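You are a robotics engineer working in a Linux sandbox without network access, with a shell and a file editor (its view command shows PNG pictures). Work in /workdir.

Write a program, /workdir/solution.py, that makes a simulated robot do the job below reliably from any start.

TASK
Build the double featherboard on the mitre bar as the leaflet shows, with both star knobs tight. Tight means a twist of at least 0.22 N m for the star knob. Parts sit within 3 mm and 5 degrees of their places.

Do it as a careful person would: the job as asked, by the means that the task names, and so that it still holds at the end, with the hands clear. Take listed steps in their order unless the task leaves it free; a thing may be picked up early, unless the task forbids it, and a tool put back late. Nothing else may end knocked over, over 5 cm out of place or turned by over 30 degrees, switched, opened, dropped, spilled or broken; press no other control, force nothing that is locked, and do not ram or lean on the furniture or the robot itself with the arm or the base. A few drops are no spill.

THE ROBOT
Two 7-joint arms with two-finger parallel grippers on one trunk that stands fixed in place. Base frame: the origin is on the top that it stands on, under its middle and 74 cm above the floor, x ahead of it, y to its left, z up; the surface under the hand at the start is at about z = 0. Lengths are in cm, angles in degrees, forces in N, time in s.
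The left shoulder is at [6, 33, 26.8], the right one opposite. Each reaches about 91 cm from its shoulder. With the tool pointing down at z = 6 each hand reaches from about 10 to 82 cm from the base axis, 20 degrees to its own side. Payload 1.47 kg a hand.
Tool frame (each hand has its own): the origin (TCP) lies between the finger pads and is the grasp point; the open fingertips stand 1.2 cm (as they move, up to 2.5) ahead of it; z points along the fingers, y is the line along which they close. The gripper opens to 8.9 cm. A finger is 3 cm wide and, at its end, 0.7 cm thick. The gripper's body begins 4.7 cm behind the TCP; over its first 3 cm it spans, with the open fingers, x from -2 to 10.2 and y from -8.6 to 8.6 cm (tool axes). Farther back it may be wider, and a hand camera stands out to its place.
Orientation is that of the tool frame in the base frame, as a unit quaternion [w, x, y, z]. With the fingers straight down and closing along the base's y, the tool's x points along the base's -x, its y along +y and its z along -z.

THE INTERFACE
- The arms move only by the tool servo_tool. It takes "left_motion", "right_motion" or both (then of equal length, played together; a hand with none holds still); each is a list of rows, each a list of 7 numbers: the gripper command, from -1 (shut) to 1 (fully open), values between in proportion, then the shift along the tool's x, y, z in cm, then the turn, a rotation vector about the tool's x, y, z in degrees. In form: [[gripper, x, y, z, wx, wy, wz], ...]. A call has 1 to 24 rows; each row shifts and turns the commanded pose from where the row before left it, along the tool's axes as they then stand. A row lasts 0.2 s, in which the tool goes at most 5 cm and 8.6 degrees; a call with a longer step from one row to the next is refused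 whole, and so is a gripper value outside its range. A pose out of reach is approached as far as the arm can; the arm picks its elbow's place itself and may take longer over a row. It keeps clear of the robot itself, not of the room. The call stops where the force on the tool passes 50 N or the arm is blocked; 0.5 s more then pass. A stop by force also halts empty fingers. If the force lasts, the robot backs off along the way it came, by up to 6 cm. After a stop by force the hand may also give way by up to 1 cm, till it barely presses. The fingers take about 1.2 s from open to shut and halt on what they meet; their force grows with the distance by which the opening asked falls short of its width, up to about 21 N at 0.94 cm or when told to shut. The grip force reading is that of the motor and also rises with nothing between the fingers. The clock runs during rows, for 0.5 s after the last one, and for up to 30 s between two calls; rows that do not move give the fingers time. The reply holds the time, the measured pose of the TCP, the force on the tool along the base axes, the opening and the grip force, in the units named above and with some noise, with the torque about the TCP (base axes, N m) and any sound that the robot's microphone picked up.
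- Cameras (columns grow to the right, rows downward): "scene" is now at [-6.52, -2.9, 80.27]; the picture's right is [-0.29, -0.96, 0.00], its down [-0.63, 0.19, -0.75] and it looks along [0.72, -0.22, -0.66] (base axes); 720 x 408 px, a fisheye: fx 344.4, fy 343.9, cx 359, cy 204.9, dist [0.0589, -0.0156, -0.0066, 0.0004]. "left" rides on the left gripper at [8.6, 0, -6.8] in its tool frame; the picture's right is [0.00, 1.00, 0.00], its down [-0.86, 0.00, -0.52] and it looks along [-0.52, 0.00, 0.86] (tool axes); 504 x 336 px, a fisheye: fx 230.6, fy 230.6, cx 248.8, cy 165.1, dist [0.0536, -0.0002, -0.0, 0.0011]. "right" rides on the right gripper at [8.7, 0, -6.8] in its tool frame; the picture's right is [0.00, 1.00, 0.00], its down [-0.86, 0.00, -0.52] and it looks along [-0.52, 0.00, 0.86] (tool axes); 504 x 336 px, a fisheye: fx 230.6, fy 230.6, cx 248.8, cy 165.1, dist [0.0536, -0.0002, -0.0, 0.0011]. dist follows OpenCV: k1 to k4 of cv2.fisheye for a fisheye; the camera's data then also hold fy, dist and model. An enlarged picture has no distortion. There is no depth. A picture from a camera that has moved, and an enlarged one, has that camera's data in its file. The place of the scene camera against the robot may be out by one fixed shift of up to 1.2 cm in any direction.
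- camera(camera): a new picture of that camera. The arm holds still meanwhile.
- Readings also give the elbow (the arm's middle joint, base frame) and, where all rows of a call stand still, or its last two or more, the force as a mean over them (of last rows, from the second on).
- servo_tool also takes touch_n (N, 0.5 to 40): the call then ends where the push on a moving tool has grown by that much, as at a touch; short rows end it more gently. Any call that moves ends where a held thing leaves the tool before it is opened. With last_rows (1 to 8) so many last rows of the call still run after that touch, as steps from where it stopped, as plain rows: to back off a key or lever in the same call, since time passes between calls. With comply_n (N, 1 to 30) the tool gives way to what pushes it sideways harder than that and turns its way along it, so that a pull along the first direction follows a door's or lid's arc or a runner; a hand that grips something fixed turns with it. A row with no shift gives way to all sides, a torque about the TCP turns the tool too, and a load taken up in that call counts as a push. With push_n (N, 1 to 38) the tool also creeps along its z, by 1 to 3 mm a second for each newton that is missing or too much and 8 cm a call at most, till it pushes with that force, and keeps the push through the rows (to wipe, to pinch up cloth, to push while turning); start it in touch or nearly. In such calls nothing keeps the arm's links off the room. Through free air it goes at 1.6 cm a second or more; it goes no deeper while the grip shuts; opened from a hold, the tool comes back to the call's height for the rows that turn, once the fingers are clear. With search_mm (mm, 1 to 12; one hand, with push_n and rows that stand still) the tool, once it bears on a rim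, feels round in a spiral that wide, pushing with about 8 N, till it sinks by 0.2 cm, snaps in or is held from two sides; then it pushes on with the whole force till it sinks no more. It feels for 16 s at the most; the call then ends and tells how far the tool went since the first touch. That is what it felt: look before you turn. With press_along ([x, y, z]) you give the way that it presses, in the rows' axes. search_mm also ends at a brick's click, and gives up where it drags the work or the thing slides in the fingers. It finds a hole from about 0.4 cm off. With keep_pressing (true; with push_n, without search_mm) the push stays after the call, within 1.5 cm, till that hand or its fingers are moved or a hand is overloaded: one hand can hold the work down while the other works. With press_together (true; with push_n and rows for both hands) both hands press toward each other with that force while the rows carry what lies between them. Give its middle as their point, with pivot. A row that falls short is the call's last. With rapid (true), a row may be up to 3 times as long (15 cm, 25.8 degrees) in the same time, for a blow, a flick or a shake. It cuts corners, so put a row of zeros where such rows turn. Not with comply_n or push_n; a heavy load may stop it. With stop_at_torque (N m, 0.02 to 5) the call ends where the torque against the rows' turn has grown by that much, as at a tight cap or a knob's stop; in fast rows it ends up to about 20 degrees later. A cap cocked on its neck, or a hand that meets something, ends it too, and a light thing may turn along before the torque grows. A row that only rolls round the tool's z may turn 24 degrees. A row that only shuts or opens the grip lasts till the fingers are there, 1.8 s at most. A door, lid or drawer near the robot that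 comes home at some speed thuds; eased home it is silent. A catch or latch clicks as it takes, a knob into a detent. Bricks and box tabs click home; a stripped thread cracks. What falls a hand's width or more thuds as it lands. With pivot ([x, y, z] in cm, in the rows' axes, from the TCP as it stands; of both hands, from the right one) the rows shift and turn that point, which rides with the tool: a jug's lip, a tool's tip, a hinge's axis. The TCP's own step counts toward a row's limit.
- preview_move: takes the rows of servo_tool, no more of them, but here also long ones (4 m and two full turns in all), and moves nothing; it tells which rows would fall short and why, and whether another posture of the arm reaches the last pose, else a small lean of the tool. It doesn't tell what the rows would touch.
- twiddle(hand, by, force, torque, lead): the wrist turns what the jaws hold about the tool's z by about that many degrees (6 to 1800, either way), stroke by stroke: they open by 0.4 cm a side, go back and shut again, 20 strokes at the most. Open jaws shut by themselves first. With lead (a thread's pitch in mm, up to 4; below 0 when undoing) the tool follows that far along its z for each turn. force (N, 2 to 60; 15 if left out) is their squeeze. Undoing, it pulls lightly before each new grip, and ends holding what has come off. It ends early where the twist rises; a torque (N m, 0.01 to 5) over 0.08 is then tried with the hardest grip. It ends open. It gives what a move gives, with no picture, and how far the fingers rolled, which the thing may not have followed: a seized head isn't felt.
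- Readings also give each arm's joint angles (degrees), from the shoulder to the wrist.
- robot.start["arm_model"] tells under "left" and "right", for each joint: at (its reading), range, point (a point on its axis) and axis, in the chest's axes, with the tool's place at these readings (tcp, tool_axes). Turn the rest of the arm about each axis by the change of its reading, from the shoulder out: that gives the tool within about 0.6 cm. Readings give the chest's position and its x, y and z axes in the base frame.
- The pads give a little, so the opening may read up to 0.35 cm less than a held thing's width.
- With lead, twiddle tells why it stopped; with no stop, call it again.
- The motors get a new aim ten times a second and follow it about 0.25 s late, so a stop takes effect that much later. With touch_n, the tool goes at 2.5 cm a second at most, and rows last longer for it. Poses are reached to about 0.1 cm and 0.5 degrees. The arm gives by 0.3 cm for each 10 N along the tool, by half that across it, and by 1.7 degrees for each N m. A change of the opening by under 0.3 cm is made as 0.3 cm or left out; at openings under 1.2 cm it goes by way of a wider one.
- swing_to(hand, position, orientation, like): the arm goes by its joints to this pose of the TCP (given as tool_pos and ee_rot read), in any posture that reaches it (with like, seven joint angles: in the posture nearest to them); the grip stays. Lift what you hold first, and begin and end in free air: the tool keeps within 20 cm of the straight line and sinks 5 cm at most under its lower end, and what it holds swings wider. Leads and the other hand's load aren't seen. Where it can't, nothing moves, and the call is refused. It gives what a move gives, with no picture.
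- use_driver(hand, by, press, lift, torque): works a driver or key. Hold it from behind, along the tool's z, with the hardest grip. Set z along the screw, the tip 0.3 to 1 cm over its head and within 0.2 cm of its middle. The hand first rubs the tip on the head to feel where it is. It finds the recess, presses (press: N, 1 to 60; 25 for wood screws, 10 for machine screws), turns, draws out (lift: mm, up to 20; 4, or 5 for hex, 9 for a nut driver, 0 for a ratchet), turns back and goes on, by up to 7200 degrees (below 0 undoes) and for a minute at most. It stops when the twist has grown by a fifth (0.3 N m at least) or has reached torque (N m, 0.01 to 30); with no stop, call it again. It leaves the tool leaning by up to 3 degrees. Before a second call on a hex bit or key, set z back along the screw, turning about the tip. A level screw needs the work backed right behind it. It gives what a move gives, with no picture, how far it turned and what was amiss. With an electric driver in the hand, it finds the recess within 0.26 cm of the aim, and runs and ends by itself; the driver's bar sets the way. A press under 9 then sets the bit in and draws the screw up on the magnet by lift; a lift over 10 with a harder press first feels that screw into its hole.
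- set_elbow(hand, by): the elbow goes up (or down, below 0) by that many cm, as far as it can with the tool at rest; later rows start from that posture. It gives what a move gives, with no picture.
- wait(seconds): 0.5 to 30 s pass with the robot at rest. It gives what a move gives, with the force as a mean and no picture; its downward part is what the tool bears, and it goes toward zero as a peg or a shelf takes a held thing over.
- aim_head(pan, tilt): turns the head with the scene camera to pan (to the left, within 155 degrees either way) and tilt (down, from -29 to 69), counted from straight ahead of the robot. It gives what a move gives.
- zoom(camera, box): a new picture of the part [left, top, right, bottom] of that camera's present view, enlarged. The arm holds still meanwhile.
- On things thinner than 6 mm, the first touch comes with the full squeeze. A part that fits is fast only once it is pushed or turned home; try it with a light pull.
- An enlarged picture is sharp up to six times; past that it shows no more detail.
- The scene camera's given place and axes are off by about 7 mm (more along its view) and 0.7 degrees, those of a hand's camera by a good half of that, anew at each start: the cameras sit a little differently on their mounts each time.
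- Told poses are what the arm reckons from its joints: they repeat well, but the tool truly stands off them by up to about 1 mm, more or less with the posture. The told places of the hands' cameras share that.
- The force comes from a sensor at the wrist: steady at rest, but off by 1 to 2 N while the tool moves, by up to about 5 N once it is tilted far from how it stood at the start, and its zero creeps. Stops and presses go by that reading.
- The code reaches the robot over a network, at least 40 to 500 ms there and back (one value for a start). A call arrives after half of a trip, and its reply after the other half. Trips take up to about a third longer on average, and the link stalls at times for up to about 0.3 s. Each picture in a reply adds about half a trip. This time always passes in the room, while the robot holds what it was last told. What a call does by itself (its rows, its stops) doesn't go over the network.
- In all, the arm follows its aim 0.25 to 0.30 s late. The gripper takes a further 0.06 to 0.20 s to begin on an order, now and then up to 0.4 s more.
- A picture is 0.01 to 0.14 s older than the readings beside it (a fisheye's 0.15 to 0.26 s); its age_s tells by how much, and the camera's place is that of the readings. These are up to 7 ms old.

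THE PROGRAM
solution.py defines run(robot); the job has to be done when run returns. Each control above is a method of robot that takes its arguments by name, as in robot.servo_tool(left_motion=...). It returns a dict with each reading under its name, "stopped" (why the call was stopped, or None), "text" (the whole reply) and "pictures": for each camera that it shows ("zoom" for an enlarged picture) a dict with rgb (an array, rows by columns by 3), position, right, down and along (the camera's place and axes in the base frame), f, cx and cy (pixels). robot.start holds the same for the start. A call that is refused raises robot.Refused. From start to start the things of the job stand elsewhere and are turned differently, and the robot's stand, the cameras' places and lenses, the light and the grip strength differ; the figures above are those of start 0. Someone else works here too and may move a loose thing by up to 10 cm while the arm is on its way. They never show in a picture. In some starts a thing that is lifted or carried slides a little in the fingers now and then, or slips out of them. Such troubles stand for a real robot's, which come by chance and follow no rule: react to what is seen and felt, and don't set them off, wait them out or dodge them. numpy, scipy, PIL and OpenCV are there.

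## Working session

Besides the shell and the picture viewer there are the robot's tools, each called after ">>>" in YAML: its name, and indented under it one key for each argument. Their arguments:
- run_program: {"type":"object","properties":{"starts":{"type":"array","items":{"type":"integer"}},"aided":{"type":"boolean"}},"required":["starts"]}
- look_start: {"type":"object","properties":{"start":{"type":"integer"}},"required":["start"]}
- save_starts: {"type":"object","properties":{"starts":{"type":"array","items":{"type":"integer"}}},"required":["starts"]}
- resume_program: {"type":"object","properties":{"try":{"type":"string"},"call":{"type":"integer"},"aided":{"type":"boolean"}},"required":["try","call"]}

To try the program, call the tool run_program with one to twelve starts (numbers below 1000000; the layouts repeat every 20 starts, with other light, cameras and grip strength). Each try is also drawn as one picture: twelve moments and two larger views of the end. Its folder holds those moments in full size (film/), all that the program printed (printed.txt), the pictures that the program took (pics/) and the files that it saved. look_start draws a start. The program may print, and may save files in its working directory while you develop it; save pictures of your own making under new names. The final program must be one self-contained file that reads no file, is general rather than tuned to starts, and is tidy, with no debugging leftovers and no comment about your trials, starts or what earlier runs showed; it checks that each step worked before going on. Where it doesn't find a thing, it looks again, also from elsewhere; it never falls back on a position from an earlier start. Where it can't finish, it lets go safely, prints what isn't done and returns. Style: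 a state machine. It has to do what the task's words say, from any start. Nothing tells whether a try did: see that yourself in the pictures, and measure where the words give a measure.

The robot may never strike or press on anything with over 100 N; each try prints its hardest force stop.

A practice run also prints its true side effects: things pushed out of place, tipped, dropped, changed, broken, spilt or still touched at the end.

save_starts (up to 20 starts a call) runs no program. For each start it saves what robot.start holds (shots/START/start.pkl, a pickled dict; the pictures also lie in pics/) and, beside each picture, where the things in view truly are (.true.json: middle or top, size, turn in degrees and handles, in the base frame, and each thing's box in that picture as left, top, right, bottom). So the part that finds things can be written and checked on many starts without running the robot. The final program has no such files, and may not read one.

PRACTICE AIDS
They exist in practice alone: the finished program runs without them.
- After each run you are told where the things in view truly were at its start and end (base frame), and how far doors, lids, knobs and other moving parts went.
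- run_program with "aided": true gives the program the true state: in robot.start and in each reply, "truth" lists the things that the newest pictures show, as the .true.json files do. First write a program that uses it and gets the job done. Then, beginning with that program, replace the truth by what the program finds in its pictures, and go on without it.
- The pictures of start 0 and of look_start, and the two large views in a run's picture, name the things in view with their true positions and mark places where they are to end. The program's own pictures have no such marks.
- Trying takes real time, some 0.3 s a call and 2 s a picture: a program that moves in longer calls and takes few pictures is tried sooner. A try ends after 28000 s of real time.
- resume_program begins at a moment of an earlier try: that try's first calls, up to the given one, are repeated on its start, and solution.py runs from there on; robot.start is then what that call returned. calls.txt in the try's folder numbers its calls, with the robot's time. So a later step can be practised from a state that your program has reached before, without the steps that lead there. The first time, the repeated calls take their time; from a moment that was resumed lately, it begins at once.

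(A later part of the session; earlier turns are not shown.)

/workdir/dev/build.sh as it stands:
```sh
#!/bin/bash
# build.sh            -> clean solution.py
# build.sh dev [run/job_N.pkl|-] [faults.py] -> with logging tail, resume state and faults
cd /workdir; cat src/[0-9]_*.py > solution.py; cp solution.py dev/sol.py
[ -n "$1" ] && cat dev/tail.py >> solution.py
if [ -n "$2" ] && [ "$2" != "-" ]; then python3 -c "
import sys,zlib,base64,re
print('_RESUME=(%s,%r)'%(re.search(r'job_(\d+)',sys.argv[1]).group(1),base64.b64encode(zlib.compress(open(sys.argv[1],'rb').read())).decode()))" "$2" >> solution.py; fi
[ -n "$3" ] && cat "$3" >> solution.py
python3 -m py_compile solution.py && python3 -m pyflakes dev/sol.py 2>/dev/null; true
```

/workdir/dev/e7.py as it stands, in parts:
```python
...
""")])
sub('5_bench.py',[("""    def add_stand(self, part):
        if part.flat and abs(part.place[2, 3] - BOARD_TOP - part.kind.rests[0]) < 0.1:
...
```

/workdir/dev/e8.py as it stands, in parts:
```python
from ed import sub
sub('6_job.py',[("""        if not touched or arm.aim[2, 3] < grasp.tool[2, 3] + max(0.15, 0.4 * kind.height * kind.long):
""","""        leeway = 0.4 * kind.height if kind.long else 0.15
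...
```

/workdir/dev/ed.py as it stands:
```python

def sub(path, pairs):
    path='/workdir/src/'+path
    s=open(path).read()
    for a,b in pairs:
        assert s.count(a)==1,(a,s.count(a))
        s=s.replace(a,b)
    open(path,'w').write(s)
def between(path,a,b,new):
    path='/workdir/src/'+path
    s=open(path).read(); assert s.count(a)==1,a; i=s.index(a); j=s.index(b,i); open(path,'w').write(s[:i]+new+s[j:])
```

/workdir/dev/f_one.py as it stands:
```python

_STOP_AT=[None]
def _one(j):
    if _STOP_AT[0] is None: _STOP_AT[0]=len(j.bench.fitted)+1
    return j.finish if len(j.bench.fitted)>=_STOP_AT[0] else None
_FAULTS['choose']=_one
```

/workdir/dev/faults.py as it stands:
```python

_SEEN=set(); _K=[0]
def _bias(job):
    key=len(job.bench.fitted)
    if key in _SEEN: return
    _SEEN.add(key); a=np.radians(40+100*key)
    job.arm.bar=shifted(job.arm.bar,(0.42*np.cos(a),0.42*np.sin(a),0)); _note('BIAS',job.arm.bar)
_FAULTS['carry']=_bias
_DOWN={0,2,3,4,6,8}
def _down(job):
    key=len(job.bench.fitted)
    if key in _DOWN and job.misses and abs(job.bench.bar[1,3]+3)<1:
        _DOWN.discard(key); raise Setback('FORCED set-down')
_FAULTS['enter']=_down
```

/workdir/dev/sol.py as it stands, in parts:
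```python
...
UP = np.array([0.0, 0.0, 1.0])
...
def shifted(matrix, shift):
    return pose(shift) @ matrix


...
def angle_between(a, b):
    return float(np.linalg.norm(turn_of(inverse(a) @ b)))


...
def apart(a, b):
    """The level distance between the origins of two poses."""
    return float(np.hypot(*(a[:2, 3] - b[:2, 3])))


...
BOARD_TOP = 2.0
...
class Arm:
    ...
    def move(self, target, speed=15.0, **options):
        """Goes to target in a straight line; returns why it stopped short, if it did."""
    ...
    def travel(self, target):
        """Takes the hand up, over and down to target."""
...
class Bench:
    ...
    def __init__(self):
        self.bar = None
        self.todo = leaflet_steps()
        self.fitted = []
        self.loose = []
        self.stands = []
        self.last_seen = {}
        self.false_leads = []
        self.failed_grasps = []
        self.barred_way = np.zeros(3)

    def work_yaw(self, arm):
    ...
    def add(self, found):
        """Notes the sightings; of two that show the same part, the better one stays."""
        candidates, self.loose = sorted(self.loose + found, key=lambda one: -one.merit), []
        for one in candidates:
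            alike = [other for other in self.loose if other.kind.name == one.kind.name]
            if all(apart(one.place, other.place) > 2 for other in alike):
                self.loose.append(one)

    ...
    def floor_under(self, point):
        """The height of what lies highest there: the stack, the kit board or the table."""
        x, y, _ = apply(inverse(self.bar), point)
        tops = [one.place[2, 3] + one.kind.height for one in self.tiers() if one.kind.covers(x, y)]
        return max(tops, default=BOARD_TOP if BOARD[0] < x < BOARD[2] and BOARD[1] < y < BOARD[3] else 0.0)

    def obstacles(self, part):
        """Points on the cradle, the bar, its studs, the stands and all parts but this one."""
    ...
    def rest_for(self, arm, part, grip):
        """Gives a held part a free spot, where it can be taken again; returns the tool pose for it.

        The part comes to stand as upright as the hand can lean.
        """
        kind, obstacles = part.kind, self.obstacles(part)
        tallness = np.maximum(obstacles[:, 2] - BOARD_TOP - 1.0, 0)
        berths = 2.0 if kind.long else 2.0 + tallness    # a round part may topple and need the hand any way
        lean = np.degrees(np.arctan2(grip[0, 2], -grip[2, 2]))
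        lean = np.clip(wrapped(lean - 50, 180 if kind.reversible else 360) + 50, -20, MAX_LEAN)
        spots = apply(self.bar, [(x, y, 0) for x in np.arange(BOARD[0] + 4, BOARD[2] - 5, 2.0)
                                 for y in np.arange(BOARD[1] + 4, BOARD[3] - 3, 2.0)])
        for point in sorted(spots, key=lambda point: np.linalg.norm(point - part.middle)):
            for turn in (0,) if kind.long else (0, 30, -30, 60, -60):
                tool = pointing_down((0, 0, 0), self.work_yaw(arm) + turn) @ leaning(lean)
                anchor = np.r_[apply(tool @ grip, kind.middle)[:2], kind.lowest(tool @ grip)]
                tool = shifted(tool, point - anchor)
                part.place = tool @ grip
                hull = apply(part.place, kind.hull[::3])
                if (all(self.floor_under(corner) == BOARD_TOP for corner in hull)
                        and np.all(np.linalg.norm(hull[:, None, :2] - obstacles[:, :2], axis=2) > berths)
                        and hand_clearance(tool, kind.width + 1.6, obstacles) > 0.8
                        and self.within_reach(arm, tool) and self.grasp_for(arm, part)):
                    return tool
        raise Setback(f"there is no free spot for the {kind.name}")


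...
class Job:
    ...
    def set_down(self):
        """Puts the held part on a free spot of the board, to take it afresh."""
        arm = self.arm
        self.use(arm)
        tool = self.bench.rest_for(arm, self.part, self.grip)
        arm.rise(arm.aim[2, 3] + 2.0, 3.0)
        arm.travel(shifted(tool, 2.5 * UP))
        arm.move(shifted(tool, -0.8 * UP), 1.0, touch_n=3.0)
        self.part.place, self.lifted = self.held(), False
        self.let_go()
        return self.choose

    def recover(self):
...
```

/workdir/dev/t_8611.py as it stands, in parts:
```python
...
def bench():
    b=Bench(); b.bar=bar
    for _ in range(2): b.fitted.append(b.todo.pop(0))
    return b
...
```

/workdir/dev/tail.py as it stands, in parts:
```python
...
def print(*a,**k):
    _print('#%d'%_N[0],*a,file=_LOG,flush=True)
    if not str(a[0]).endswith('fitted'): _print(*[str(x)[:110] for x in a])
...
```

```bash
cd /workdir; python3 - <<'EOF'
import glob,re
for d in sorted(glob.glob('runs/0[2-7]*')):
    try: L=open(d+'/log.txt').read().split('\n'); T=open(d+'/trace.txt').read().split('\n')
    except: continue
    seen=set()
    for l in L:
        m=re.match(r'\s+#(\d+) rest_for <(.*)\|(.*)>',l)
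        if not m: continue
        r=[float(v) for v in m[3].split()]
        if (r[0]**2+r[1]**2)**.5<35 or m[2] in seen: continue
        seen.add(m[2]); n=int(m[1])
        rows=[re.match(r'(\d+) (\w+) (\w+) \S+ \[(.*?)\].* e (\S+) j4 (\S+) j7 (\S+)',t) for t in T if t[:1].isdigit() and n<int(t.split()[0])<=n+11]
        print(d[5:],n,m[2],m[3],' '.join('%s%s:z%.0f/e%.0f'%(x[3][0],'S' if x[2]=='swing_to' else '',float(x[4].split(',')[2]),float(x[5])) for x in rows if x))
EOF
```

```text
021_start0 469 21.27 16.37 5.45 -78.7 21.2 131.0 r:z7/e-25 r:z20/e-30 r:z20/e-30 r:z22/e-31 rS:z20/e-27 r:z8/e-18 r:z6/e-17 r:z6/e-17 r:z6/e-17 r:z16/e-25 r:z20/e-27
021_start0 497 22.92 18.01 4.88 32.4 56.0 -53.9 l:z7/e28 l:z20/e27 lS:z20/e27 l:z7/e34 l:z5/e36 l:z5/e36 l:z6/e36 l:z16/e30 l:z20/e28 lS:z20/e28 l:z20/e28
043_start7416 129 38.39 8.59 4.75 48.4 48.2 -80.6 l:z7/e23 l:z20/e28 lS:z20/e27 l:z7/e36 l:z5/e37 l:z5/e37 l:z6/e37 l:z16/e30 l:z20/e28 lS:z20/e26 l:z20/e26
051_start7504 508 40.53 -11.02 5.54 -48.2 48.3 80.2 r:z7/e-22 r:z20/e-25 rS:z20/e-29 r:z8/e-37 r:z6/e-38 r:z6/e-38 r:z7/e-38 r:z16/e-32 r:z20/e-29 rS:z20/e-26 r:z20/e-26
051_start7504 529 40.53 -13.02 4.80 -46.6 46.7 80.9 r:z7/e-31 r:z20/e-28 rS:z20/e-28 r:z7/e-38 r:z5/e-39 r:z5/e-39 r:z6/e-39 r:z16/e-31 r:z20/e-29 rS:z20/e-28 r:z20/e-28
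051_start7507 455 42.53 2.75 5.56 -48.2 48.3 80.2 r:z7/e-23 r:z20/e-27 rS:z20/e-28 r:z8/e-15 r:z6/e-13 r:z6/e-13 r:z7/e-15 r:z16/e-22 r:z20/e-31 rS:z20/e-25 r:z20/e-25
051_start7507 476 42.53 2.81 5.04 -48.2 48.3 80.2 r:z7/e-22 r:z20/e-26 rS:z20/e-27 r:z8/e-15 r:z5/e-13 r:z5/e-13 r:z6/e-14 r:z16/e-22 r:z20/e-33 rS:z20/e-19 r:z20/e-19
051_start7514 213 43.15 16.64 4.70 78.8 21.1 -131.1 l:z7/e30 l:z20/e27 l:z20/e31 l:z20/e37 l:z20/e37 l:z20/e37 l:z22/e38 l:z21/e38 l:z22/e38 l:z22/e38 l:z22/e38
057_start7514 213 43.67 11.14 4.66 63.8 36.8 -106.2 l:z7/e30 l:z20/e27 lS:z20/e26 l:z17/e27 l:z15/e28 l:z12/e30 l:z10/e32 l:z10/e32 l:z7/e34 l:z7/e34 l:z4/e36
058_start7605 263 35.27 18.38 4.75 32.3 56.0 -53.8 l:z7/e26 l:z20/e29 lS:z20/e27 l:z20/e28 l:z20/e29 l:z20/e30 l:z20/e30 l:z20/e31 l:z20/e32 l:z20/e33 l:z20/e34
058_start7608 531 37.06 -20.05 4.93 -32.3 56.0 53.8 r:z7/e-30 r:z20/e-27 rS:z20/e-28 r:z17/e-26 r:z15/e-25 r:z12/e-23 r:z10/e-23 r:z7/e-22 r:z5/e-21 r:z5/e-21 r:z6/e-22
058_start7614 429 42.47 -5.30 5.00 -48.2 48.3 80.3 r:z7/e-25 r:z20/e-30 rS:z20/e-31 r:z18/e-32 r:z15/e-33 r:z12/e-34 r:z10/e-35 r:z7/e-36 r:z5/e-37 r:z5/e-37 r:z6/e-37
058_start7616 199 37.21 8.23 4.64 32.4 56.0 -53.9 l:z7/e28 l:z20/e30 lS:z20/e30 l:z20/e30 l:z20/e30 l:z20/e30 l:z20/e30 lS:z20/e28 l:z16/e26 l:z16/e26
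058_start7616 569 38.55 -18.23 5.49 -48.2 48.3 80.2 r:z7/e-19 r:z20/e-25 r:z20/e-25 r:z20/e-24 r:z20/e-24 r:z20/e-24 r:z20/e-24 r:z20/e-25 r:z20/e-26 r:z20/e-27 r:z20/e-29
058_start7616 607 38.55 -18.17 4.81 -48.2 48.3 80.2 r:z7/e-31 r:z20/e-29 rS:z20/e-27 r:z17/e-29 r:z15/e-32 r:z12/e-34 r:z10/e-37 r:z7/e-39 r:z5/e-42 r:z5/e-42 r:z6/e-41
058_start7634 493 42.57 -21.27 4.87 -48.2 48.3 80.2 r:z7/e-21 r:z20/e-28 rS:z20/e-32 r:z18/e-34 r:z15/e-36 r:z12/e-38 r:z10/e-40 r:z7/e-42 r:z5/e-44 r:z5/e-44 r:z6/e-44
058_start7634 559 40.57 -21.25 5.45 -48.2 48.3 80.2 r:z7/e-19 r:z20/e-32 rS:z20/e-30 r:z18/e-32 r:z15/e-34 r:z13/e-36 r:z10/e-38 r:z8/e-41 r:z5/e-43 r:z5/e-43 r:z6/e-43
058_start7634 589 40.57 -21.20 4.85 -48.2 48.3 80.2 r:z7/e-31 r:z20/e-28 rS:z20/e-30 r:z17/e-32 r:z15/e-34 r:z12/e-37 r:z10/e-39 r:z7/e-41 r:z5/e-43 r:z5/e-43 r:z6/e-43
058_start7654 421 37.06 3.06 4.87 32.4 56.0 -54.0 l:z7/e29 l:z20/e35 lS:z20/e30 lS:z20/e27 l:z17/e25 l:z15/e23 l:z12/e21 l:z10/e20 l:z7/e18 l:z5/e17 l:z5/e17
059_start7700 453 37.12 -15.95 4.79 -32.3 56.0 53.8 r:z7/e-30 r:z20/e-27 rS:z20/e-27 r:z17/e-25 r:z15/e-23 r:z12/e-22 r:z10/e-21 r:z7/e-20 r:z5/e-19 r:z5/e-19 r:z6/e-20
059_start7708 383 40.50 -16.12 5.61 -48.2 48.3 80.2 r:z7/e-32 r:z20/e-30 rS:z20/e-29 r:z17/e-31 r:z14/e-34 r:z11/e-36 r:z8/e-39 r:z6/e-41 r:z6/e-41 r:z6/e-40 r:z7/e-40
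059_start7708 412 38.51 -18.08 4.84 -48.2 48.3 80.2 r:z7/e-30 r:z20/e-28 rS:z20/e-27 r:z17/e-29 r:z15/e-32 r:z12/e-34 r:z10/e-37 r:z7/e-39 r:z5/e-42 r:z5/e-42 r:z6/e-41
059_start7708 476 40.50 -16.21 5.52 -48.2 48.3 80.2 r:z7/e-33 r:z20/e-29 rS:z20/e-29 r:z17/e-31 r:z14/e-34 r:z11/e-36 r:z8/e-39 r:z5/e-41 r:z5/e-41 r:z6/e-40 r:z7/e-40
059_start7708 505 40.51 -18.03 4.75 -46.4 46.5 80.9 r:z7/e-31 r:z20/e-27 rS:z20/e-29 r:z17/e-30 r:z15/e-32 r:z12/e-35 r:z10/e-37 r:z7/e-39 r:z5/e-41 r:z5/e-41 r:z6/e-41
060_start7705 405 31.14 -16.06 5.45 -32.3 56.0 53.7 r:z7/e-30 r:z20/e-27 rS:z20/e-30 r:z18/e-32 r:z15/e-33 r:z13/e-35 r:z10/e-37 r:z8/e-39 r:z6/e-40 r:z5/e-40 r:z6/e-40
060_start7705 435 35.16 -14.09 4.87 -32.3 56.0 53.7 r:z7/e-26 r:z20/e-30 rS:z20/e-33 r:z18/e-33 r:z15/e-33 r:z12/e-33 r:z10/e-33 r:z7/e-32 r:z5/e-32 r:z5/e-32 r:z6/e-33
060_start7706 363 22.97 13.04 4.78 30.3 52.2 -54.9 l:z7/e28 l:z20/e30 lS:z20/e28 lS:z20/e27 l:z18/e28 l:z15/e29 l:z12/e30 l:z10/e31 l:z7/e32 l:z5/e33 l:z5/e33
060_start7706 489 25.75 -20.56 5.42 -16.1 60.5 26.8 r:z7/e-49 r:z20/e-56 rS:z20/e-28 rS:z20/e-32 r:z18/e-34 r:z15/e-35 r:z13/e-36 r:z10/e-37 r:z8/e-39 r:z5/e-40 r:z5/e-40
060_start7706 520 25.63 -20.50 5.02 -16.1 60.5 26.8 r:z7/e-34 r:z20/e-35 rS:z20/e-32 r:z18/e-33 r:z15/e-35 r:z12/e-36 r:z10/e-37 r:z7/e-39 r:z5/e-40 r:z5/e-40 r:z6/e-40
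060_start7711 546 38.52 -13.27 5.53 -48.3 48.2 80.3 r:z7/e-33 r:z20/e-30 rS:z20/e-27 r:z17/e-29 r:z14/e-31 r:z11/e-34 r:z8/e-37 r:z6/e-39 r:z6/e-39 r:z6/e-39 r:z7/e-39
060_start7716 406 35.20 -24.15 4.88 -32.4 56.0 53.8 r:z7/e-29 r:z20/e-27 rS:z20/e-27 rS:z20/e-28 r:z17/e-27 r:z15/e-25 r:z12/e-24 r:z10/e-23 r:z7/e-23 r:z5/e-26 r:z5/e-26
061_start7711 546 37.14 -15.07 5.48 -32.3 56.0 53.8 r:z7/e-33 r:z20/e-30 rS:z20/e-27 r:z18/e-25 r:z15/e-23 r:z13/e-22 r:z10/e-21 r:z8/e-20 r:z5/e-19 r:z5/e-19 r:z6/e-20
061_start7711 576 36.52 -15.28 5.07 -48.3 48.2 80.3 r:z8/e-30 r:z20/e-29 rS:z20/e-27 r:z18/e-28 r:z15/e-30 r:z13/e-32 r:z10/e-34 r:z8/e-36 r:z5/e-38 r:z5/e-38 r:z6/e-38
061_start7711 648 37.10 -15.00 4.90 -32.3 56.0 53.8 r:z7/e-29 r:z20/e-27 rS:z20/e-27 r:z17/e-25 r:z15/e-24 r:z12/e-22 r:z10/e-21 r:z7/e-20 r:z5/e-19 r:z5/e-19 r:z6/e-20
062_start7711 612 37.08 -20.97 4.72 -30.9 53.6 54.4 r:z7/e-29 r:z20/e-27 rS:z20/e-28 r:z17/e-26 r:z15/e-24 r:z12/e-23 r:z10/e-22 r:z7/e-22 r:z5/e-21 r:z5/e-21 r:z6/e-22
063_start7800 478 25.55 -15.65 5.43 -16.2 60.5 26.9 r:z7/e-27 r:z20/e-27 rS:z20/e-32 r:z18/e-33 r:z15/e-34 r:z13/e-35 r:z10/e-36 r:z8/e-37 r:z5/e-38 r:z5/e-38 r:z6/e-38
063_start7800 508 25.55 -15.65 4.81 -16.2 60.5 26.9 r:z7/e-32 r:z20/e-37 rS:z20/e-32 r:z17/e-33 r:z15/e-34 r:z12/e-35 r:z10/e-36 r:z7/e-37 r:z5/e-38 r:z5/e-38 r:z6/e-38
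063_start7802 643 25.76 -20.67 4.90 -16.1 60.5 26.9 r:z7/e-29 r:z20/e-28 rS:z20/e-28 rS:z20/e-32 r:z18/e-33 r:z15/e-35 r:z12/e-36 r:z10/e-38 r:z7/e-39 r:z5/e-40 r:z5/e-40
063_start7803 454 25.61 -10.60 5.52 -16.2 60.5 26.9 r:z7/e-29 r:z20/e-31 rS:z20/e-28 r:z17/e-24 r:z14/e-21 r:z11/e-18 r:z8/e-16 r:z6/e-17 r:z6/e-17 r:z6/e-18 r:z7/e-18
063_start7803 483 25.13 -11.02 4.82 -32.3 56.0 53.7 r:z7/e-26 r:z20/e-30 rS:z20/e-27 r:z17/e-28 r:z15/e-29 r:z12/e-31 r:z10/e-32 r:z7/e-34 r:z5/e-36 r:z5/e-36 r:z6/e-36
063_start7808 437 42.75 -22.29 5.54 -48.2 48.3 80.2 r:z7/e-31 r:z20/e-25 rS:z20/e-33 r:z17/e-35 r:z14/e-37 r:z11/e-39 r:z8/e-42 r:z6/e-44 r:z6/e-44 r:z6/e-44 r:z7/e-43
063_start7808 466 42.75 -22.18 4.78 -48.2 48.3 80.2 r:z7/e-32 r:z20/e-30 rS:z20/e-33 r:z18/e-35 r:z15/e-37 r:z12/e-38 r:z10/e-40 r:z7/e-43 r:z5/e-44 r:z5/e-44 r:z5/e-44
063_start7817 212 37.14 13.19 4.67 32.4 56.0 -53.9 l:z7/e27 l:z20/e26 lS:z20/e28 l:z17/e25 l:z15/e23 l:z12/e22 l:z10/e20 l:z7/e19 l:z5/e19 l:z5/e18 l:z6/e19
063_start7817 505 25.58 -20.64 5.38 -16.2 60.5 26.9 r:z7/e-29 r:z20/e-27 rS:z20/e-32 r:z18/e-33 r:z15/e-34 r:z13/e-36 r:z10/e-37 r:z8/e-39 r:z5/e-40 r:z5/e-40 r:z6/e-40
063_start7817 535 25.64 -20.68 4.99 -16.2 60.5 26.9 r:z7/e-35 r:z20/e-39 rS:z20/e-32 r:z17/e-33 r:z15/e-35 r:z12/e-36 r:z10/e-38 r:z7/e-39 r:z5/e-40 r:z5/e-40 r:z6/e-40
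070_start8700 169 37.21 18.28 4.75 32.4 56.0 -53.9 l:z7/e27 l:z20/e27 lS:z20/e28 l:z17/e26 l:z15/e25 l:z12/e23 l:z10/e22 l:z7/e21 l:z5/e20 l:z5/e20 l:z6/e21
070_start8700 234 42.49 16.49 4.71 48.3 48.2 -80.4 l:z7/e41 l:z20/e52 lS:z20/e31 l:z17/e33 l:z15/e35 l:z12/e37 l:z10/e38 l:z7/e40 l:z5/e42 l:z5/e42 l:z5/e42
070_start8700 565 25.48 -15.53 4.77 -15.2 57.0 27.2 r:z7/e-25 r:z20/e-27 rS:z20/e-28 rS:z20/e-31 r:z17/e-32 r:z15/e-33 r:z12/e-34 r:z10/e-35 r:z7/e-36 r:z5/e-37 r:z5/e-37
070_start8708 137 37.19 6.26 4.66 32.4 56.0 -53.9 l:z7/e23 l:z20/e27 lS:z20/e26 l:z17/e24 l:z15/e22 l:z12/e20 l:z10/e19 l:z7/e18 l:z4/e17 l:z4/e17 l:z5/e17
070_start8708 550 42.53 -20.16 5.06 -48.2 48.3 80.2 r:z8/e-33 r:z20/e-35 rS:z20/e-27 rS:z20/e-32 r:z17/e-34 r:z15/e-36 r:z12/e-38 r:z10/e-40 r:z8/e-41 r:z5/e-43 r:z5/e-43
070_start8708 583 42.53 -18.13 4.75 -48.2 48.3 80.2 r:z7/e-31 r:z20/e-30 rS:z20/e-31 r:z17/e-33 r:z15/e-35 r:z12/e-37 r:z10/e-39 r:z7/e-41 r:z5/e-42 r:z5/e-42 r:z6/e-42
070_start8711 542 42.54 -15.22 4.80 -48.2 48.3 80.2 r:z7/e-32 r:z20/e-29 rS:z20/e-31 r:z18/e-32 r:z15/e-34 r:z12/e-36 r:z10/e-38 r:z7/e-40 r:z5/e-41 r:z5/e-41 r:z6/e-41
070_start8714 279 34.44 1.55 4.69 48.4 48.2 -80.5 l:z7/e21 l:z20/e24 lS:z20/e27 l:z17/e28 l:z15/e29 l:z12/e30 l:z10/e32 l:z7/e33 l:z5/e34 l:z5/e34 l:z5/e34
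071_start8800 354 21.24 14.30 4.67 -78.8 21.1 131.1 r:z9/e-22 r:z20/e-26 rS:z20/e-25 rS:z20/e-29 r:z17/e-27 r:z15/e-25 r:z12/e-23 r:z10/e-21 r:z10/e-21 r:z10/e-21 r:z10/e-21
071_start8805 448 42.50 -6.22 5.41 -48.2 48.3 80.3 r:z7/e-22 r:z20/e-27 rS:z20/e-30 r:z18/e-32 r:z15/e-33 r:z13/e-34 r:z10/e-35 r:z8/e-36 r:z6/e-37 r:z5/e-37 r:z6/e-37
071_start8805 489 42.50 -6.28 4.83 -48.2 48.3 80.3 r:z7/e-23 r:z20/e-26 rS:z20/e-30 r:z17/e-32 r:z15/e-33 r:z12/e-34 r:z10/e-35 r:z7/e-36 r:z5/e-37 r:z5/e-37 r:z6/e-37
071_start8808 398 41.89 -25.81 4.79 -59.7 34.6 107.7 r:z7/e-28 r:z20/e-26 rS:z20/e-27 rS:z20/e-26 r:z17/e-28 r:z15/e-29 r:z12/e-31 r:z10/e-33 r:z7/e-35 r:z5/e-37 r:z5/e-37
071_start8808 518 42.44 -22.07 5.52 -48.1 48.3 80.1 r:z7/e-31 r:z20/e-27 rS:z20/e-32 r:z17/e-35 r:z14/e-37 r:z11/e-39 r:z8/e-42 r:z6/e-43 r:z6/e-43 r:z6/e-43 r:z7/e-43
071_start8808 547 42.44 -22.02 4.81 -48.1 48.3 80.1 r:z7/e-32 r:z20/e-30 rS:z20/e-32 r:z17/e-34 r:z15/e-36 r:z12/e-38 r:z10/e-40 r:z7/e-42 r:z5/e-44 r:z5/e-44 r:z6/e-44
071_start8814 177 37.26 3.36 4.68 32.3 56.0 -53.8 l:z7/e28 l:z20/e30 lS:z20/e27 l:z17/e25 l:z15/e23 l:z12/e22 l:z10/e20 l:z7/e18 l:z5/e17 l:z5/e17 l:z5/e18
071_start8823 273 37.18 23.22 4.73 32.4 56.0 -53.9 l:z7/e29 l:z20/e27 lS:z20/e28 l:z17/e26 l:z15/e25 l:z12/e24 l:z10/e23 l:z7/e23 l:z5/e24 l:z5/e24 l:z6/e24
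072_start8800 491 25.51 -15.56 5.60 -16.2 60.5 27.0 r:z7/e-26 r:z20/e-26 rS:z20/e-28 rS:z20/e-32 r:z17/e-33 r:z14/e-34 r:z11/e-35 r:z8/e-37 r:z6/e-38 r:z6/e-38 r:z6/e-38
072_start8800 521 27.43 -17.51 4.75 -15.4 57.5 27.3 r:z7/e-27 r:z20/e-29 rS:z20/e-32 r:z17/e-33 r:z15/e-34 r:z12/e-35 r:z10/e-37 r:z7/e-38 r:z5/e-39 r:z5/e-39 r:z6/e-39
072_start8814 177 35.10 3.14 4.93 32.4 56.0 -53.9 l:z7/e28 l:z20/e30 lS:z17/e39 l:z17/e39 l:z17/e39 l:z17/e39 l:z18/e39 lS:z17/e39 l:z17/e39 l:z17/e39 l:z17/e39
074_start8814 177 33.09 3.12 4.96 32.4 56.0 -53.9 l:z7/e28 l:z20/e30 lS:z20/e29 lS:z20/e31 l:z17/e32 l:z15/e33 l:z12/e34 l:z10/e34 l:z7/e35 l:z7/e35 l:z7/e35
```

```bash
cd /workdir/dev; python3 - <<'EOF'
from ed import *
sub('5_bench.py',[("""        self.failed_grasps = []
        self.barred_way""","""        self.failed_grasps = []
        self.failed_rests = []
        self.barred_way"""),
("""                if (all(self.floor_under(corner) == BOARD_TOP for corner in hull)
""","""                if (all(apart(tool, other) > 5 or angle_between(tool, other) > 15 for other in self.failed_rests)
                        and all(self.floor_under(corner) == BOARD_TOP for corner in hull)
""".replace("for other in self.failed_rests","for other in failed")),
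("""        kind, obstacles = part.kind, self.obstacles(part)
        tallness""","""        kind, obstacles, failed = part.kind, self.obstacles(part), self.failed_rests
        tallness""")])
sub('6_job.py',[("""        arm.travel(shifted(tool, 2.5 * UP))
        arm.move(shifted(tool, -0.8""","""        try:
            arm.travel(shifted(tool, 2.5 * UP))
        except Setback:
            self.bench.failed_rests.append(tool)
            raise
        arm.move(shifted(tool, -0.8""")])
EOF
cd ..; dev/build.sh dev runs/072_start8814/job_156.pkl dev/f_one.py; awk 'length>110' dev/sol.py
```

```text
(no output)
```

>>> resume_program:
  try: "072_start8814"
  call: 156
  aided: true

```text
start 8814: the program ran to its end; ended at 362 s after 73 calls; force stops 0; side effects: none; picture: runs/075_start8814/film.png
truly, at the start (base frame, cm): walnut comb middle [41.7, 11.3, 2.8], turned -86.0 degrees; maple comb middle [41.7, -37.8, 2.8], turned -93.0 degrees; clamp strap middle [40.5, -13.0, 3.2], turned -90.0 degrees; spacer middle [31.5, 7.0, 3.1], turned -90.0 degrees; thick washer middle [25.0, 7.0, 3.3], turned -90.0 degrees; spacer middle [31.5, 13.0, 3.1], turned -90.0 degrees; thick washer middle [25.0, 13.0, 3.3], turned -90.0 degrees; star knob middle [29.5, -33.0, 3.4], turned -90.0 degrees; star knob middle [29.5, -40.5, 3.4], turned -90.0 degrees; mitre bar middle [28.5, -13.0, 6.1], turned -90.0 degrees; featherboard kit board middle [34.5, -13.0, 1.8], turned -90.0 degrees; featherboard leaflet middle [63.4, -14.9, 13.3], turned -92.0 degrees
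truly, at the end (base frame, cm): walnut comb middle [29.7, -13.8, 3.7], turned -90.0 degrees; maple comb middle [41.7, -37.8, 2.8], turned -93.0 degrees; clamp strap middle [40.5, -13.0, 3.2], turned -90.0 degrees; spacer middle [28.4, -17.4, 5.6], turned -90.0 degrees; thick washer middle [25.0, 7.0, 3.3], turned -90.0 degrees; spacer middle [28.4, -8.5, 5.6], turned -143.0 degrees; thick washer middle [25.0, 13.0, 3.3], turned -90.0 degrees; star knob middle [29.5, -33.0, 3.4], turned -90.0 degrees; star knob middle [29.5, -40.5, 3.4], turned -90.0 degrees; mitre bar middle [28.4, -13.0, 6.1], turned -90.0 degrees; featherboard kit board middle [34.5, -13.0, 1.8], turned -90.0 degrees; featherboard leaflet middle [63.4, -14.9, 13.3], turned -92.0 degrees
the spacer has to be stood up
the featherboard is built
max left elbow y 29.7
```

```bash
cd /workdir; cp -r src old/src_v5b; dev/build.sh dev - dev/fslip2.py
```

```text
(no output)
```

>>> run_program:
  starts: [8914,8934,8908,8916,8900,8903,8905,8907]
  aided: true

```text
start 8914: the program ran to its end; ended at 1598 s after 766 calls; force stops 0; side effects: none; picture: runs/076_start8914/film.png
truly, at the start (base frame, cm): walnut comb middle [41.8, 11.3, 2.8], turned -86.0 degrees; maple comb middle [41.7, -37.9, 2.8], turned -93.0 degrees; clamp strap middle [40.5, -13.0, 3.2], turned -90.0 degrees; spacer middle [31.5, 7.0, 3.1], turned -90.0 degrees; thick washer middle [25.0, 7.0, 3.3], turned -90.0 degrees; spacer middle [31.5, 13.0, 3.1], turned -90.0 degrees; thick washer middle [25.0, 13.0, 3.3], turned -90.0 degrees; star knob middle [29.5, -33.0, 3.4], turned -90.0 degrees; star knob middle [29.5, -40.5, 3.4], turned -90.0 degrees; featherboard leaflet middle [63.4, -15.0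, 13.3], turned -92.0 degrees; mitre bar middle [28.5, -13.0, 6.1], turned -90.0 degrees; featherboard kit board middle [34.5, -13.0, 1.8], turned -90.0 degrees
truly, at the end (base frame, cm): walnut comb middle [29.7, -13.7, 3.7], turned -89.0 degrees; maple comb middle [29.6, -13.8, 7.5], turned -89.0 degrees; clamp strap middle [28.4, -13.0, 8.7], turned -89.0 degrees; spacer middle [28.5, -17.4, 5.6], turned -89.0 degrees; thick washer middle [28.5, -17.4, 9.2], turned -166.0 degrees; spacer middle [28.4, -8.4, 5.6], turned 38.0 degrees; thick washer middle [28.4, -8.4, 9.2], turned -157.0 degrees; star knob middle [28.4, -8.5, 10.8], turned 95.0 degrees; star knob middle [28.6, -17.5, 10.8], turned 92.0 degrees; mitre bar middle [28.5, -13.0, 6.1], turned -89.0 degrees; featherboard kit board middle [34.5, -13.0, 1.8], turned -90.0 degrees; featherboard leaflet middle [63.4, -15.0, 13.3], turned -92.0 degrees
DROP 2.9 [('spacer', [28.4, -17.4, 5.6], -90.0, 0), ('spacer', [30.4, 2.1, 3.2], -41.0, 90)]
the spacer slipped in the fingers or out of them
the spacer has moved
the spacer has to be stood up
DROP 4.8 [('thick ', [27.9, -14.7, 9.3], -91.0, 0), ('thick ', [25.0, 13.0, 3.3], -90.0, 0)]
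the thick washer slipped in the fingers or out of them
DROP 3.2 [('thick ', [28.5, -17.5, 9.3], -165.0, 0), ('thick ', [28.1, -7.0, 9.3], -63.0, 0)]
the thick washer slipped in the fingers or out of them
the thick washer slipped in the fingers or out of them
the right hand cannot get at the thick washer
the thick washer does not lie as it seemed
the fingers did not get hold of the thick washer
the thick washer does not lie as it seemed
the fingers did not get hold of the thick washer
the fingers did not get hold of the thick washer
the fingers did not get hold of the thick washer
the right hand cannot get at the thick washer
no loose thick washer is in sight
the right hand cannot get at the thick washer
the right hand cannot get at the thick washer
the right hand cannot get at the thick washer
the featherboard is built
max left elbow y 31.59

start 8934: the program ran to its end; ended at 1113 s after 472 calls; force stops 0; side effects: none; picture: runs/076_start8934/film.png
truly, at the start (base frame, cm): walnut comb middle [41.7, 11.3, 2.8], turned -86.0 degrees; maple comb middle [41.7, -37.8, 2.8], turned -93.0 degrees; clamp strap middle [40.5, -13.0, 3.2], turned -90.0 degrees; spacer middle [31.5, 7.0, 3.1], turned -90.0 degrees; thick washer middle [25.0, 7.0, 3.3], turned -90.0 degrees; spacer middle [31.5, 13.0, 3.1], turned -90.0 degrees; thick washer middle [25.0, 13.0, 3.3], turned -90.0 degrees; star knob middle [29.5, -33.0, 3.4], turned -90.0 degrees; star knob middle [29.5, -40.5, 3.4], turned -90.0 degrees; mitre bar middle [28.5, -13.0, 6.1], turned -90.0 degrees; featherboard kit board middle [34.5, -13.0, 1.8], turned -90.0 degrees; featherboard leaflet middle [63.4, -14.9, 13.3], turned -92.0 degrees
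truly, at the end (base frame, cm): walnut comb middle [29.7, -13.8, 3.7], turned -89.0 degrees; maple comb middle [29.7, -13.9, 7.5], turned -89.0 degrees; clamp strap middle [28.5, -13.1, 8.7], turned -89.0 degrees; spacer middle [28.5, -17.5, 5.6], turned -88.0 degrees; thick washer middle [28.5, -17.6, 9.2], turned -87.0 degrees; spacer middle [28.5, -8.6, 5.6], turned -94.0 degrees; thick washer middle [28.4, -8.6, 9.2], turned -89.0 degrees; star knob middle [28.4, -8.5, 10.8], turned 93.0 degrees; star knob middle [28.6, -17.5, 10.8], turned 90.0 degrees; mitre bar middle [28.5, -13.0, 6.1], turned -89.0 degrees; featherboard kit board middle [34.5, -13.0, 1.8], turned -90.0 degrees; featherboard leaflet middle [63.4, -14.9, 13.3], turned -92.0 degrees
DROP 0.2 [('spacer', [28.5, -17.4, 5.6], -79.0, 0), ('spacer', [31.5, 13.0, 3.1], -90.0, 0)]
the spacer slipped in the fingers or out of them
DROP 4.3 [('maple ', [35.3, -17.0, 3.3], -90.0, 11)]
the maple comb slipped in the fingers or out of them
the maple comb has moved
the fingers had no room at the maple comb
the fingers had no room at the maple comb
DROP 5.5 [('star k', [28.6, -13.1, 10.5], -90.0, 0), ('star k', [29.5, -40.5, 3.4], -90.0, 0)]
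the star knob slipped in the fingers or out of them
the featherboard is built
max left elbow y 31.61

start 8908: the program ran to its end; ended at 1017 s after 498 calls; force stops 0; side effects: none; picture: runs/076_start8908/film.png
truly, at the start (base frame, cm): walnut comb middle [41.7, 16.3, 2.8], turned -86.0 degrees; maple comb middle [41.7, -32.8, 2.8], turned -93.0 degrees; clamp strap middle [40.5, -8.0, 3.2], turned -90.0 degrees; spacer middle [31.5, 12.0, 3.1], turned -90.0 degrees; thick washer middle [25.0, 12.0, 3.3], turned -90.0 degrees; spacer middle [31.5, 18.0, 3.1], turned -90.0 degrees; thick washer middle [25.0, 18.0, 3.3], turned -90.0 degrees; star knob middle [29.5, -28.0, 3.4], turned -90.0 degrees; star knob middle [29.5, -35.5, 3.4], turned -90.0 degrees; mitre bar middle [28.5, -8.0, 6.1], turned -90.0 degrees; featherboard kit board middle [34.5, -8.0, 1.8], turned -90.0 degrees; featherboard leaflet middle [63.1, -6.7, 13.3], turned -86.0 degrees
truly, at the end (base frame, cm): walnut comb middle [29.7, -8.7, 3.7], turned -89.0 degrees; maple comb middle [29.7, -8.7, 7.5], turned -89.0 degrees; clamp strap middle [28.4, -7.9, 8.7], turned -89.0 degrees; spacer middle [28.4, -3.5, 5.6], turned 113.0 degrees; thick washer middle [28.6, -12.4, 9.2], turned -91.0 degrees; spacer middle [28.5, -12.4, 5.6], turned -89.0 degrees; thick washer middle [28.4, -3.5, 9.2], turned -92.0 degrees; star knob middle [28.5, -3.4, 10.8], turned 95.0 degrees; star knob middle [28.6, -12.4, 10.8], turned 94.0 degrees; mitre bar middle [28.5, -7.9, 6.1], turned -89.0 degrees; featherboard kit board middle [34.5, -8.0, 1.8], turned -90.0 degrees; featherboard leaflet middle [63.1, -6.7, 13.3], turned -86.0 degrees
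DROP 8.6 [('spacer', [34.7, -10.0, 3.1], 35.0, 0), ('spacer', [31.5, 18.0, 3.1], -90.0, 0)]
the spacer slipped in the fingers or out of them
the spacer is no longer where it was
DROP 2.7 [('spacer', [29.8, -4.5, 5.6], 106.0, 0), ('spacer', [28.5, -12.4, 5.6], -90.0, 0)]
the spacer slipped in the fingers or out of them
DROP 3.1 [('clamp ', [30.4, -8.0, 8.6], -90.0, 6)]
the clamp strap slipped in the fingers or out of them
the thick washer is no longer where it was
the featherboard is built
max left elbow y 32.61

start 8916: the program ran to its end; ended at 1070 s after 503 calls; force stops 0; side effects: none; picture: runs/076_start8916/film.png
truly, at the start (base frame, cm): walnut comb middle [41.8, 16.3, 2.8], turned -86.0 degrees; maple comb middle [41.7, -32.9, 2.8], turned -93.0 degrees; clamp strap middle [40.5, -8.0, 3.2], turned -90.0 degrees; spacer middle [31.5, 12.0, 3.1], turned -90.0 degrees; thick washer middle [25.0, 12.0, 3.3], turned -90.0 degrees; spacer middle [31.5, 18.0, 3.1], turned -90.0 degrees; thick washer middle [25.0, 18.0, 3.3], turned -90.0 degrees; star knob middle [29.5, -28.0, 3.4], turned -90.0 degrees; star knob middle [29.5, -35.5, 3.4], turned -90.0 degrees; mitre bar middle [28.5, -8.0, 6.1], turned -90.0 degrees; featherboard kit board middle [34.5, -8.0, 1.8], turned -90.0 degrees; featherboard leaflet middle [63.1, -10.7, 13.3], turned -92.0 degrees
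truly, at the end (base frame, cm): walnut comb middle [29.8, -8.9, 3.7], turned -89.0 degrees; maple comb middle [29.7, -8.9, 7.5], turned -89.0 degrees; clamp strap middle [28.5, -8.1, 8.7], turned -89.0 degrees; spacer middle [28.6, -12.6, 5.6], turned -90.0 degrees; thick washer middle [28.6, -12.6, 9.2], turned -87.0 degrees; spacer middle [28.4, -3.6, 5.6], turned -89.0 degrees; thick washer middle [28.4, -3.6, 9.2], turned -87.0 degrees; star knob middle [28.6, -12.6, 10.8], turned 91.0 degrees; star knob middle [28.4, -3.6, 10.8], turned 96.0 degrees; mitre bar middle [28.5, -8.1, 6.1], turned -89.0 degrees; featherboard kit board middle [34.5, -8.0, 1.8], turned -90.0 degrees; featherboard leaflet middle [63.1, -10.7, 13.3], turned -92.0 degrees
DROP 4.9 [('walnut', [32.4, -4.9, 3.4], -89.0, 12)]
the walnut comb slipped in the fingers or out of them
the fingers did not get hold of the star knob
the star knob has moved
DROP 2.5 [('star k', [41.5, -7.1, 3.7], 169.0, 90), ('star k', [29.5, -35.5, 3.4], -90.0, 0)]
the star knob slipped in the fingers or out of them
the star knob is no longer where it was
the star knob has to be stood up
DROP 1.3 [('star k', [28.6, -12.6, 11.5], -90.0, 0), ('star k', [28.4, -3.6, 10.8], 96.0, 0)]
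the star knob slipped in the fingers or out of them
the featherboard is built
max left elbow y 32.52

start 8900: the program ran to its end; ended at 968 s after 442 calls; force stops 0; side effects: none; picture: runs/076_start8900/film.png
truly, at the start (base frame, cm): walnut comb middle [41.8, 26.3, 2.8], turned -86.0 degrees; maple comb middle [41.7, -22.9, 2.8], turned -93.0 degrees; clamp strap middle [40.5, 2.0, 3.2], turned -90.0 degrees; spacer middle [31.5, 22.0, 3.1], turned -90.0 degrees; thick washer middle [25.0, 22.0, 3.3], turned -90.0 degrees; spacer middle [31.5, 28.0, 3.1], turned -90.0 degrees; thick washer middle [25.0, 28.0, 3.3], turned -90.0 degrees; star knob middle [29.5, -18.0, 3.4], turned -90.0 degrees; star knob middle [29.5, -25.5, 3.4], turned -90.0 degrees; mitre bar middle [28.5, 2.0, 6.1], turned -90.0 degrees; featherboard kit board middle [34.5, 2.0, 1.8], turned -90.0 degrees; featherboard leaflet middle [63.6, 7.9, 13.3], turned -88.0 degrees
truly, at the end (base frame, cm): walnut comb middle [29.7, 1.2, 3.7], turned -90.0 degrees; maple comb middle [29.7, 1.2, 7.5], turned -90.0 degrees; clamp strap middle [28.5, 1.9, 8.7], turned -90.0 degrees; spacer middle [28.4, -2.6, 5.6], turned -92.0 degrees; thick washer middle [28.5, -2.5, 9.2], turned -115.0 degrees; spacer middle [28.5, 6.5, 5.6], turned -124.0 degrees; thick washer middle [28.5, 6.4, 9.2], turned -110.0 degrees; star knob middle [28.5, 6.4, 10.8], turned 97.0 degrees; star knob middle [28.5, -2.6, 10.8], turned 92.0 degrees; mitre bar middle [28.5, 1.9, 6.1], turned -90.0 degrees; featherboard kit board middle [34.5, 2.0, 1.8], turned -90.0 degrees; featherboard leaflet middle [63.6, 7.9, 13.3], turned -88.0 degrees
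DROP 0.0 [('spacer', [28.4, -2.5, 5.6], -92.0, 0), ('spacer', [31.5, 28.0, 3.1], -90.0, 0)]
the spacer slipped in the fingers or out of them
DROP 0.5 [('spacer', [28.4, -2.5, 5.6], -92.0, 0), ('spacer', [27.8, 19.9, 3.1], -124.0, 0)]
the spacer slipped in the fingers or out of them
the spacer has moved
DROP 5.5 [('star k', [28.7, 2.3, 10.5], -90.0, 0), ('star k', [29.5, -25.5, 3.4], -90.0, 0)]
the star knob slipped in the fingers or out of them
the featherboard is built
max left elbow y 32.9

start 8903: the program ran to its end; ended at 1260 s after 533 calls; force stops 0; side effects: none; picture: runs/076_start8903/film.png
truly, at the start (base frame, cm): walnut comb middle [41.8, 31.3, 2.8], turned -86.0 degrees; maple comb middle [41.7, -17.9, 2.8], turned -93.0 degrees; clamp strap middle [40.5, 7.0, 3.2], turned -90.0 degrees; spacer middle [31.5, 27.0, 3.1], turned -90.0 degrees; thick washer middle [25.0, 27.0, 3.3], turned -90.0 degrees; spacer middle [31.5, 33.0, 3.1], turned -90.0 degrees; thick washer middle [25.0, 33.0, 3.3], turned -90.0 degrees; star knob middle [29.5, -13.0, 3.4], turned -90.0 degrees; star knob middle [29.5, -20.5, 3.4], turned -90.0 degrees; featherboard leaflet middle [62.8, 8.5, 13.3], turned -90.0 degrees; featherboard kit board middle [34.5, 7.0, 1.8], turned -90.0 degrees; mitre bar middle [28.5, 7.0, 6.1], turned -90.0 degrees
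truly, at the end (base frame, cm): walnut comb middle [29.7, 6.1, 3.7], turned -89.0 degrees; maple comb middle [29.7, 6.2, 7.5], turned -89.0 degrees; clamp strap middle [28.5, 6.9, 8.7], turned -89.0 degrees; spacer middle [28.6, 2.4, 5.6], turned -82.0 degrees; thick washer middle [28.6, 2.4, 9.2], turned -130.0 degrees; spacer middle [28.4, 11.4, 5.6], turned -89.0 degrees; thick washer middle [28.4, 11.4, 9.2], turned -148.0 degrees; star knob middle [28.4, 11.4, 10.8], turned 95.0 degrees; star knob middle [28.6, 2.4, 10.8], turned 93.0 degrees; mitre bar middle [28.5, 6.9, 6.1], turned -89.0 degrees; featherboard kit board middle [34.5, 7.0, 1.8], turned -90.0 degrees; featherboard leaflet middle [62.8, 8.5, 13.3], turned -90.0 degrees
DROP 3.7 [('spacer', [28.7, 4.2, 5.6], -83.0, 0), ('spacer', [31.5, 33.0, 3.1], -90.0, 0)]
the spacer slipped in the fingers or out of them
DROP 5.4 [('thick ', [28.0, 7.3, 9.3], -71.0, 0), ('thick ', [25.0, 33.0, 3.3], -90.0, 0)]
the thick washer slipped in the fingers or out of them
DROP 2.4 [('thick ', [28.5, 2.6, 9.3], -131.0, 0), ('thick ', [28.1, 16.7, 3.1], 62.0, 180)]
the thick washer slipped in the fingers or out of them
the thick washer is no longer where it was
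no loose thick washer is in sight
the featherboard is built
max left elbow y 36.52

start 8905: the program ran to its end; ended at 923 s after 452 calls; force stops 0; side effects: none; picture: runs/076_start8905/film.png
truly, at the start (base frame, cm): walnut comb middle [41.7, 26.3, 2.8], turned -86.0 degrees; maple comb middle [41.7, -22.8, 2.8], turned -93.0 degrees; clamp strap middle [40.5, 2.0, 3.2], turned -90.0 degrees; spacer middle [31.5, 22.0, 3.1], turned -90.0 degrees; thick washer middle [25.0, 22.0, 3.3], turned -90.0 degrees; spacer middle [31.5, 28.0, 3.1], turned -90.0 degrees; thick washer middle [25.0, 28.0, 3.3], turned -90.0 degrees; star knob middle [29.5, -18.0, 3.4], turned -90.0 degrees; star knob middle [29.5, -25.5, 3.4], turned -90.0 degrees; mitre bar middle [28.5, 2.0, 6.1], turned -90.0 degrees; featherboard kit board middle [34.5, 2.0, 1.8], turned -90.0 degrees; featherboard leaflet middle [63.5, 0.5, 13.3], turned -92.0 degrees
truly, at the end (base frame, cm): walnut comb middle [29.8, 1.2, 3.7], turned -89.0 degrees; maple comb middle [29.7, 1.2, 7.5], turned -90.0 degrees; clamp strap middle [28.5, 2.0, 8.7], turned -90.0 degrees; spacer middle [28.5, -2.5, 5.6], turned -89.0 degrees; thick washer middle [28.6, -2.5, 9.2], turned -164.0 degrees; spacer middle [28.4, 6.5, 5.6], turned -89.0 degrees; thick washer middle [28.4, 6.4, 9.2], turned -109.0 degrees; star knob middle [28.4, 6.5, 10.8], turned 99.0 degrees; star knob middle [28.6, -2.5, 10.8], turned 92.0 degrees; mitre bar middle [28.5, 2.0, 6.1], turned -89.0 degrees; featherboard kit board middle [34.5, 2.0, 1.8], turned -90.0 degrees; featherboard leaflet middle [63.5, 0.5, 13.3], turned -92.0 degrees
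DROP 4.4 [('clamp ', [31.9, 2.1, 8.5], -90.0, 6)]
the clamp strap slipped in the fingers or out of them
DROP 6.2 [('thick ', [27.8, 2.2, 9.3], -90.0, 0), ('thick ', [25.0, 28.0, 3.3], -90.0, 0)]
the thick washer slipped in the fingers or out of them
DROP 0.1 [('star k', [28.5, 6.6, 11.5], -89.0, 0), ('star k', [29.5, -25.5, 3.4], -90.0, 0)]
the star knob slipped in the fingers or out of them
the featherboard is built
max left elbow y 32.81

start 8907: the program ran to its end; ended at 1333 s after 621 calls; force stops 0; side effects: none; picture: runs/076_start8907/film.png
truly, at the start (base frame, cm): walnut comb middle [41.7, 21.3, 2.8], turned -86.0 degrees; maple comb middle [41.7, -27.8, 2.8], turned -93.0 degrees; clamp strap middle [40.5, -3.0, 3.2], turned -90.0 degrees; spacer middle [31.5, 17.0, 3.1], turned -90.0 degrees; thick washer middle [25.0, 17.0, 3.3], turned -90.0 degrees; spacer middle [31.5, 23.0, 3.1], turned -90.0 degrees; thick washer middle [25.0, 23.0, 3.3], turned -90.0 degrees; star knob middle [29.5, -23.0, 3.4], turned -90.0 degrees; star knob middle [29.5, -30.5, 3.4], turned -90.0 degrees; mitre bar middle [28.5, -3.0, 6.1], turned -90.0 degrees; featherboard kit board middle [34.5, -3.0, 1.8], turned -90.0 degrees; featherboard leaflet middle [64.0, -2.0, 13.3], turned -91.0 degrees
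truly, at the end (base frame, cm): walnut comb middle [29.6, -3.8, 3.7], turned -90.0 degrees; maple comb middle [29.6, -3.7, 7.5], turned -90.0 degrees; clamp strap middle [28.4, -3.0, 8.7], turned -90.0 degrees; spacer middle [28.4, -7.5, 5.6], turned -91.0 degrees; thick washer middle [28.5, -7.5, 9.2], turned -89.0 degrees; spacer middle [28.4, 1.6, 5.6], turned -91.0 degrees; thick washer middle [28.4, 1.6, 9.2], turned 89.0 degrees; star knob middle [28.4, -7.5, 10.8], turned 32.0 degrees; star knob middle [28.4, 1.5, 10.8], turned 94.0 degrees; mitre bar middle [28.4, -3.0, 6.1], turned -90.0 degrees; featherboard kit board middle [34.5, -3.0, 1.8], turned -90.0 degrees; featherboard leaflet middle [64.0, -2.0, 13.3], turned -91.0 degrees
DROP 5.0 [('maple ', [34.8, -7.0, 4.0], -90.0, 28)]
the maple comb slipped in the fingers or out of them
the maple comb has moved
the fingers had no room at the maple comb
the fingers had no room at the maple comb
DROP 0.7 [('thick ', [28.4, -7.5, 9.3], -90.0, 0), ('thick ', [27.6, 4.7, 8.5], 122.0, 180)]
the thick washer slipped in the fingers or out of them
the thick washer has moved
DROP 2.5 [('star k', [12.3, 3.6, 1.4], -10.0, 180), ('star k', [29.5, -30.5, 3.4], -90.0, 0)]
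the star knob slipped in the fingers or out of them
the star knob is no longer where it was
the star knob has to be stood up
the star knob has to be stood up
the star knob has to be stood up
the featherboard is built
max left elbow y 37.79
```

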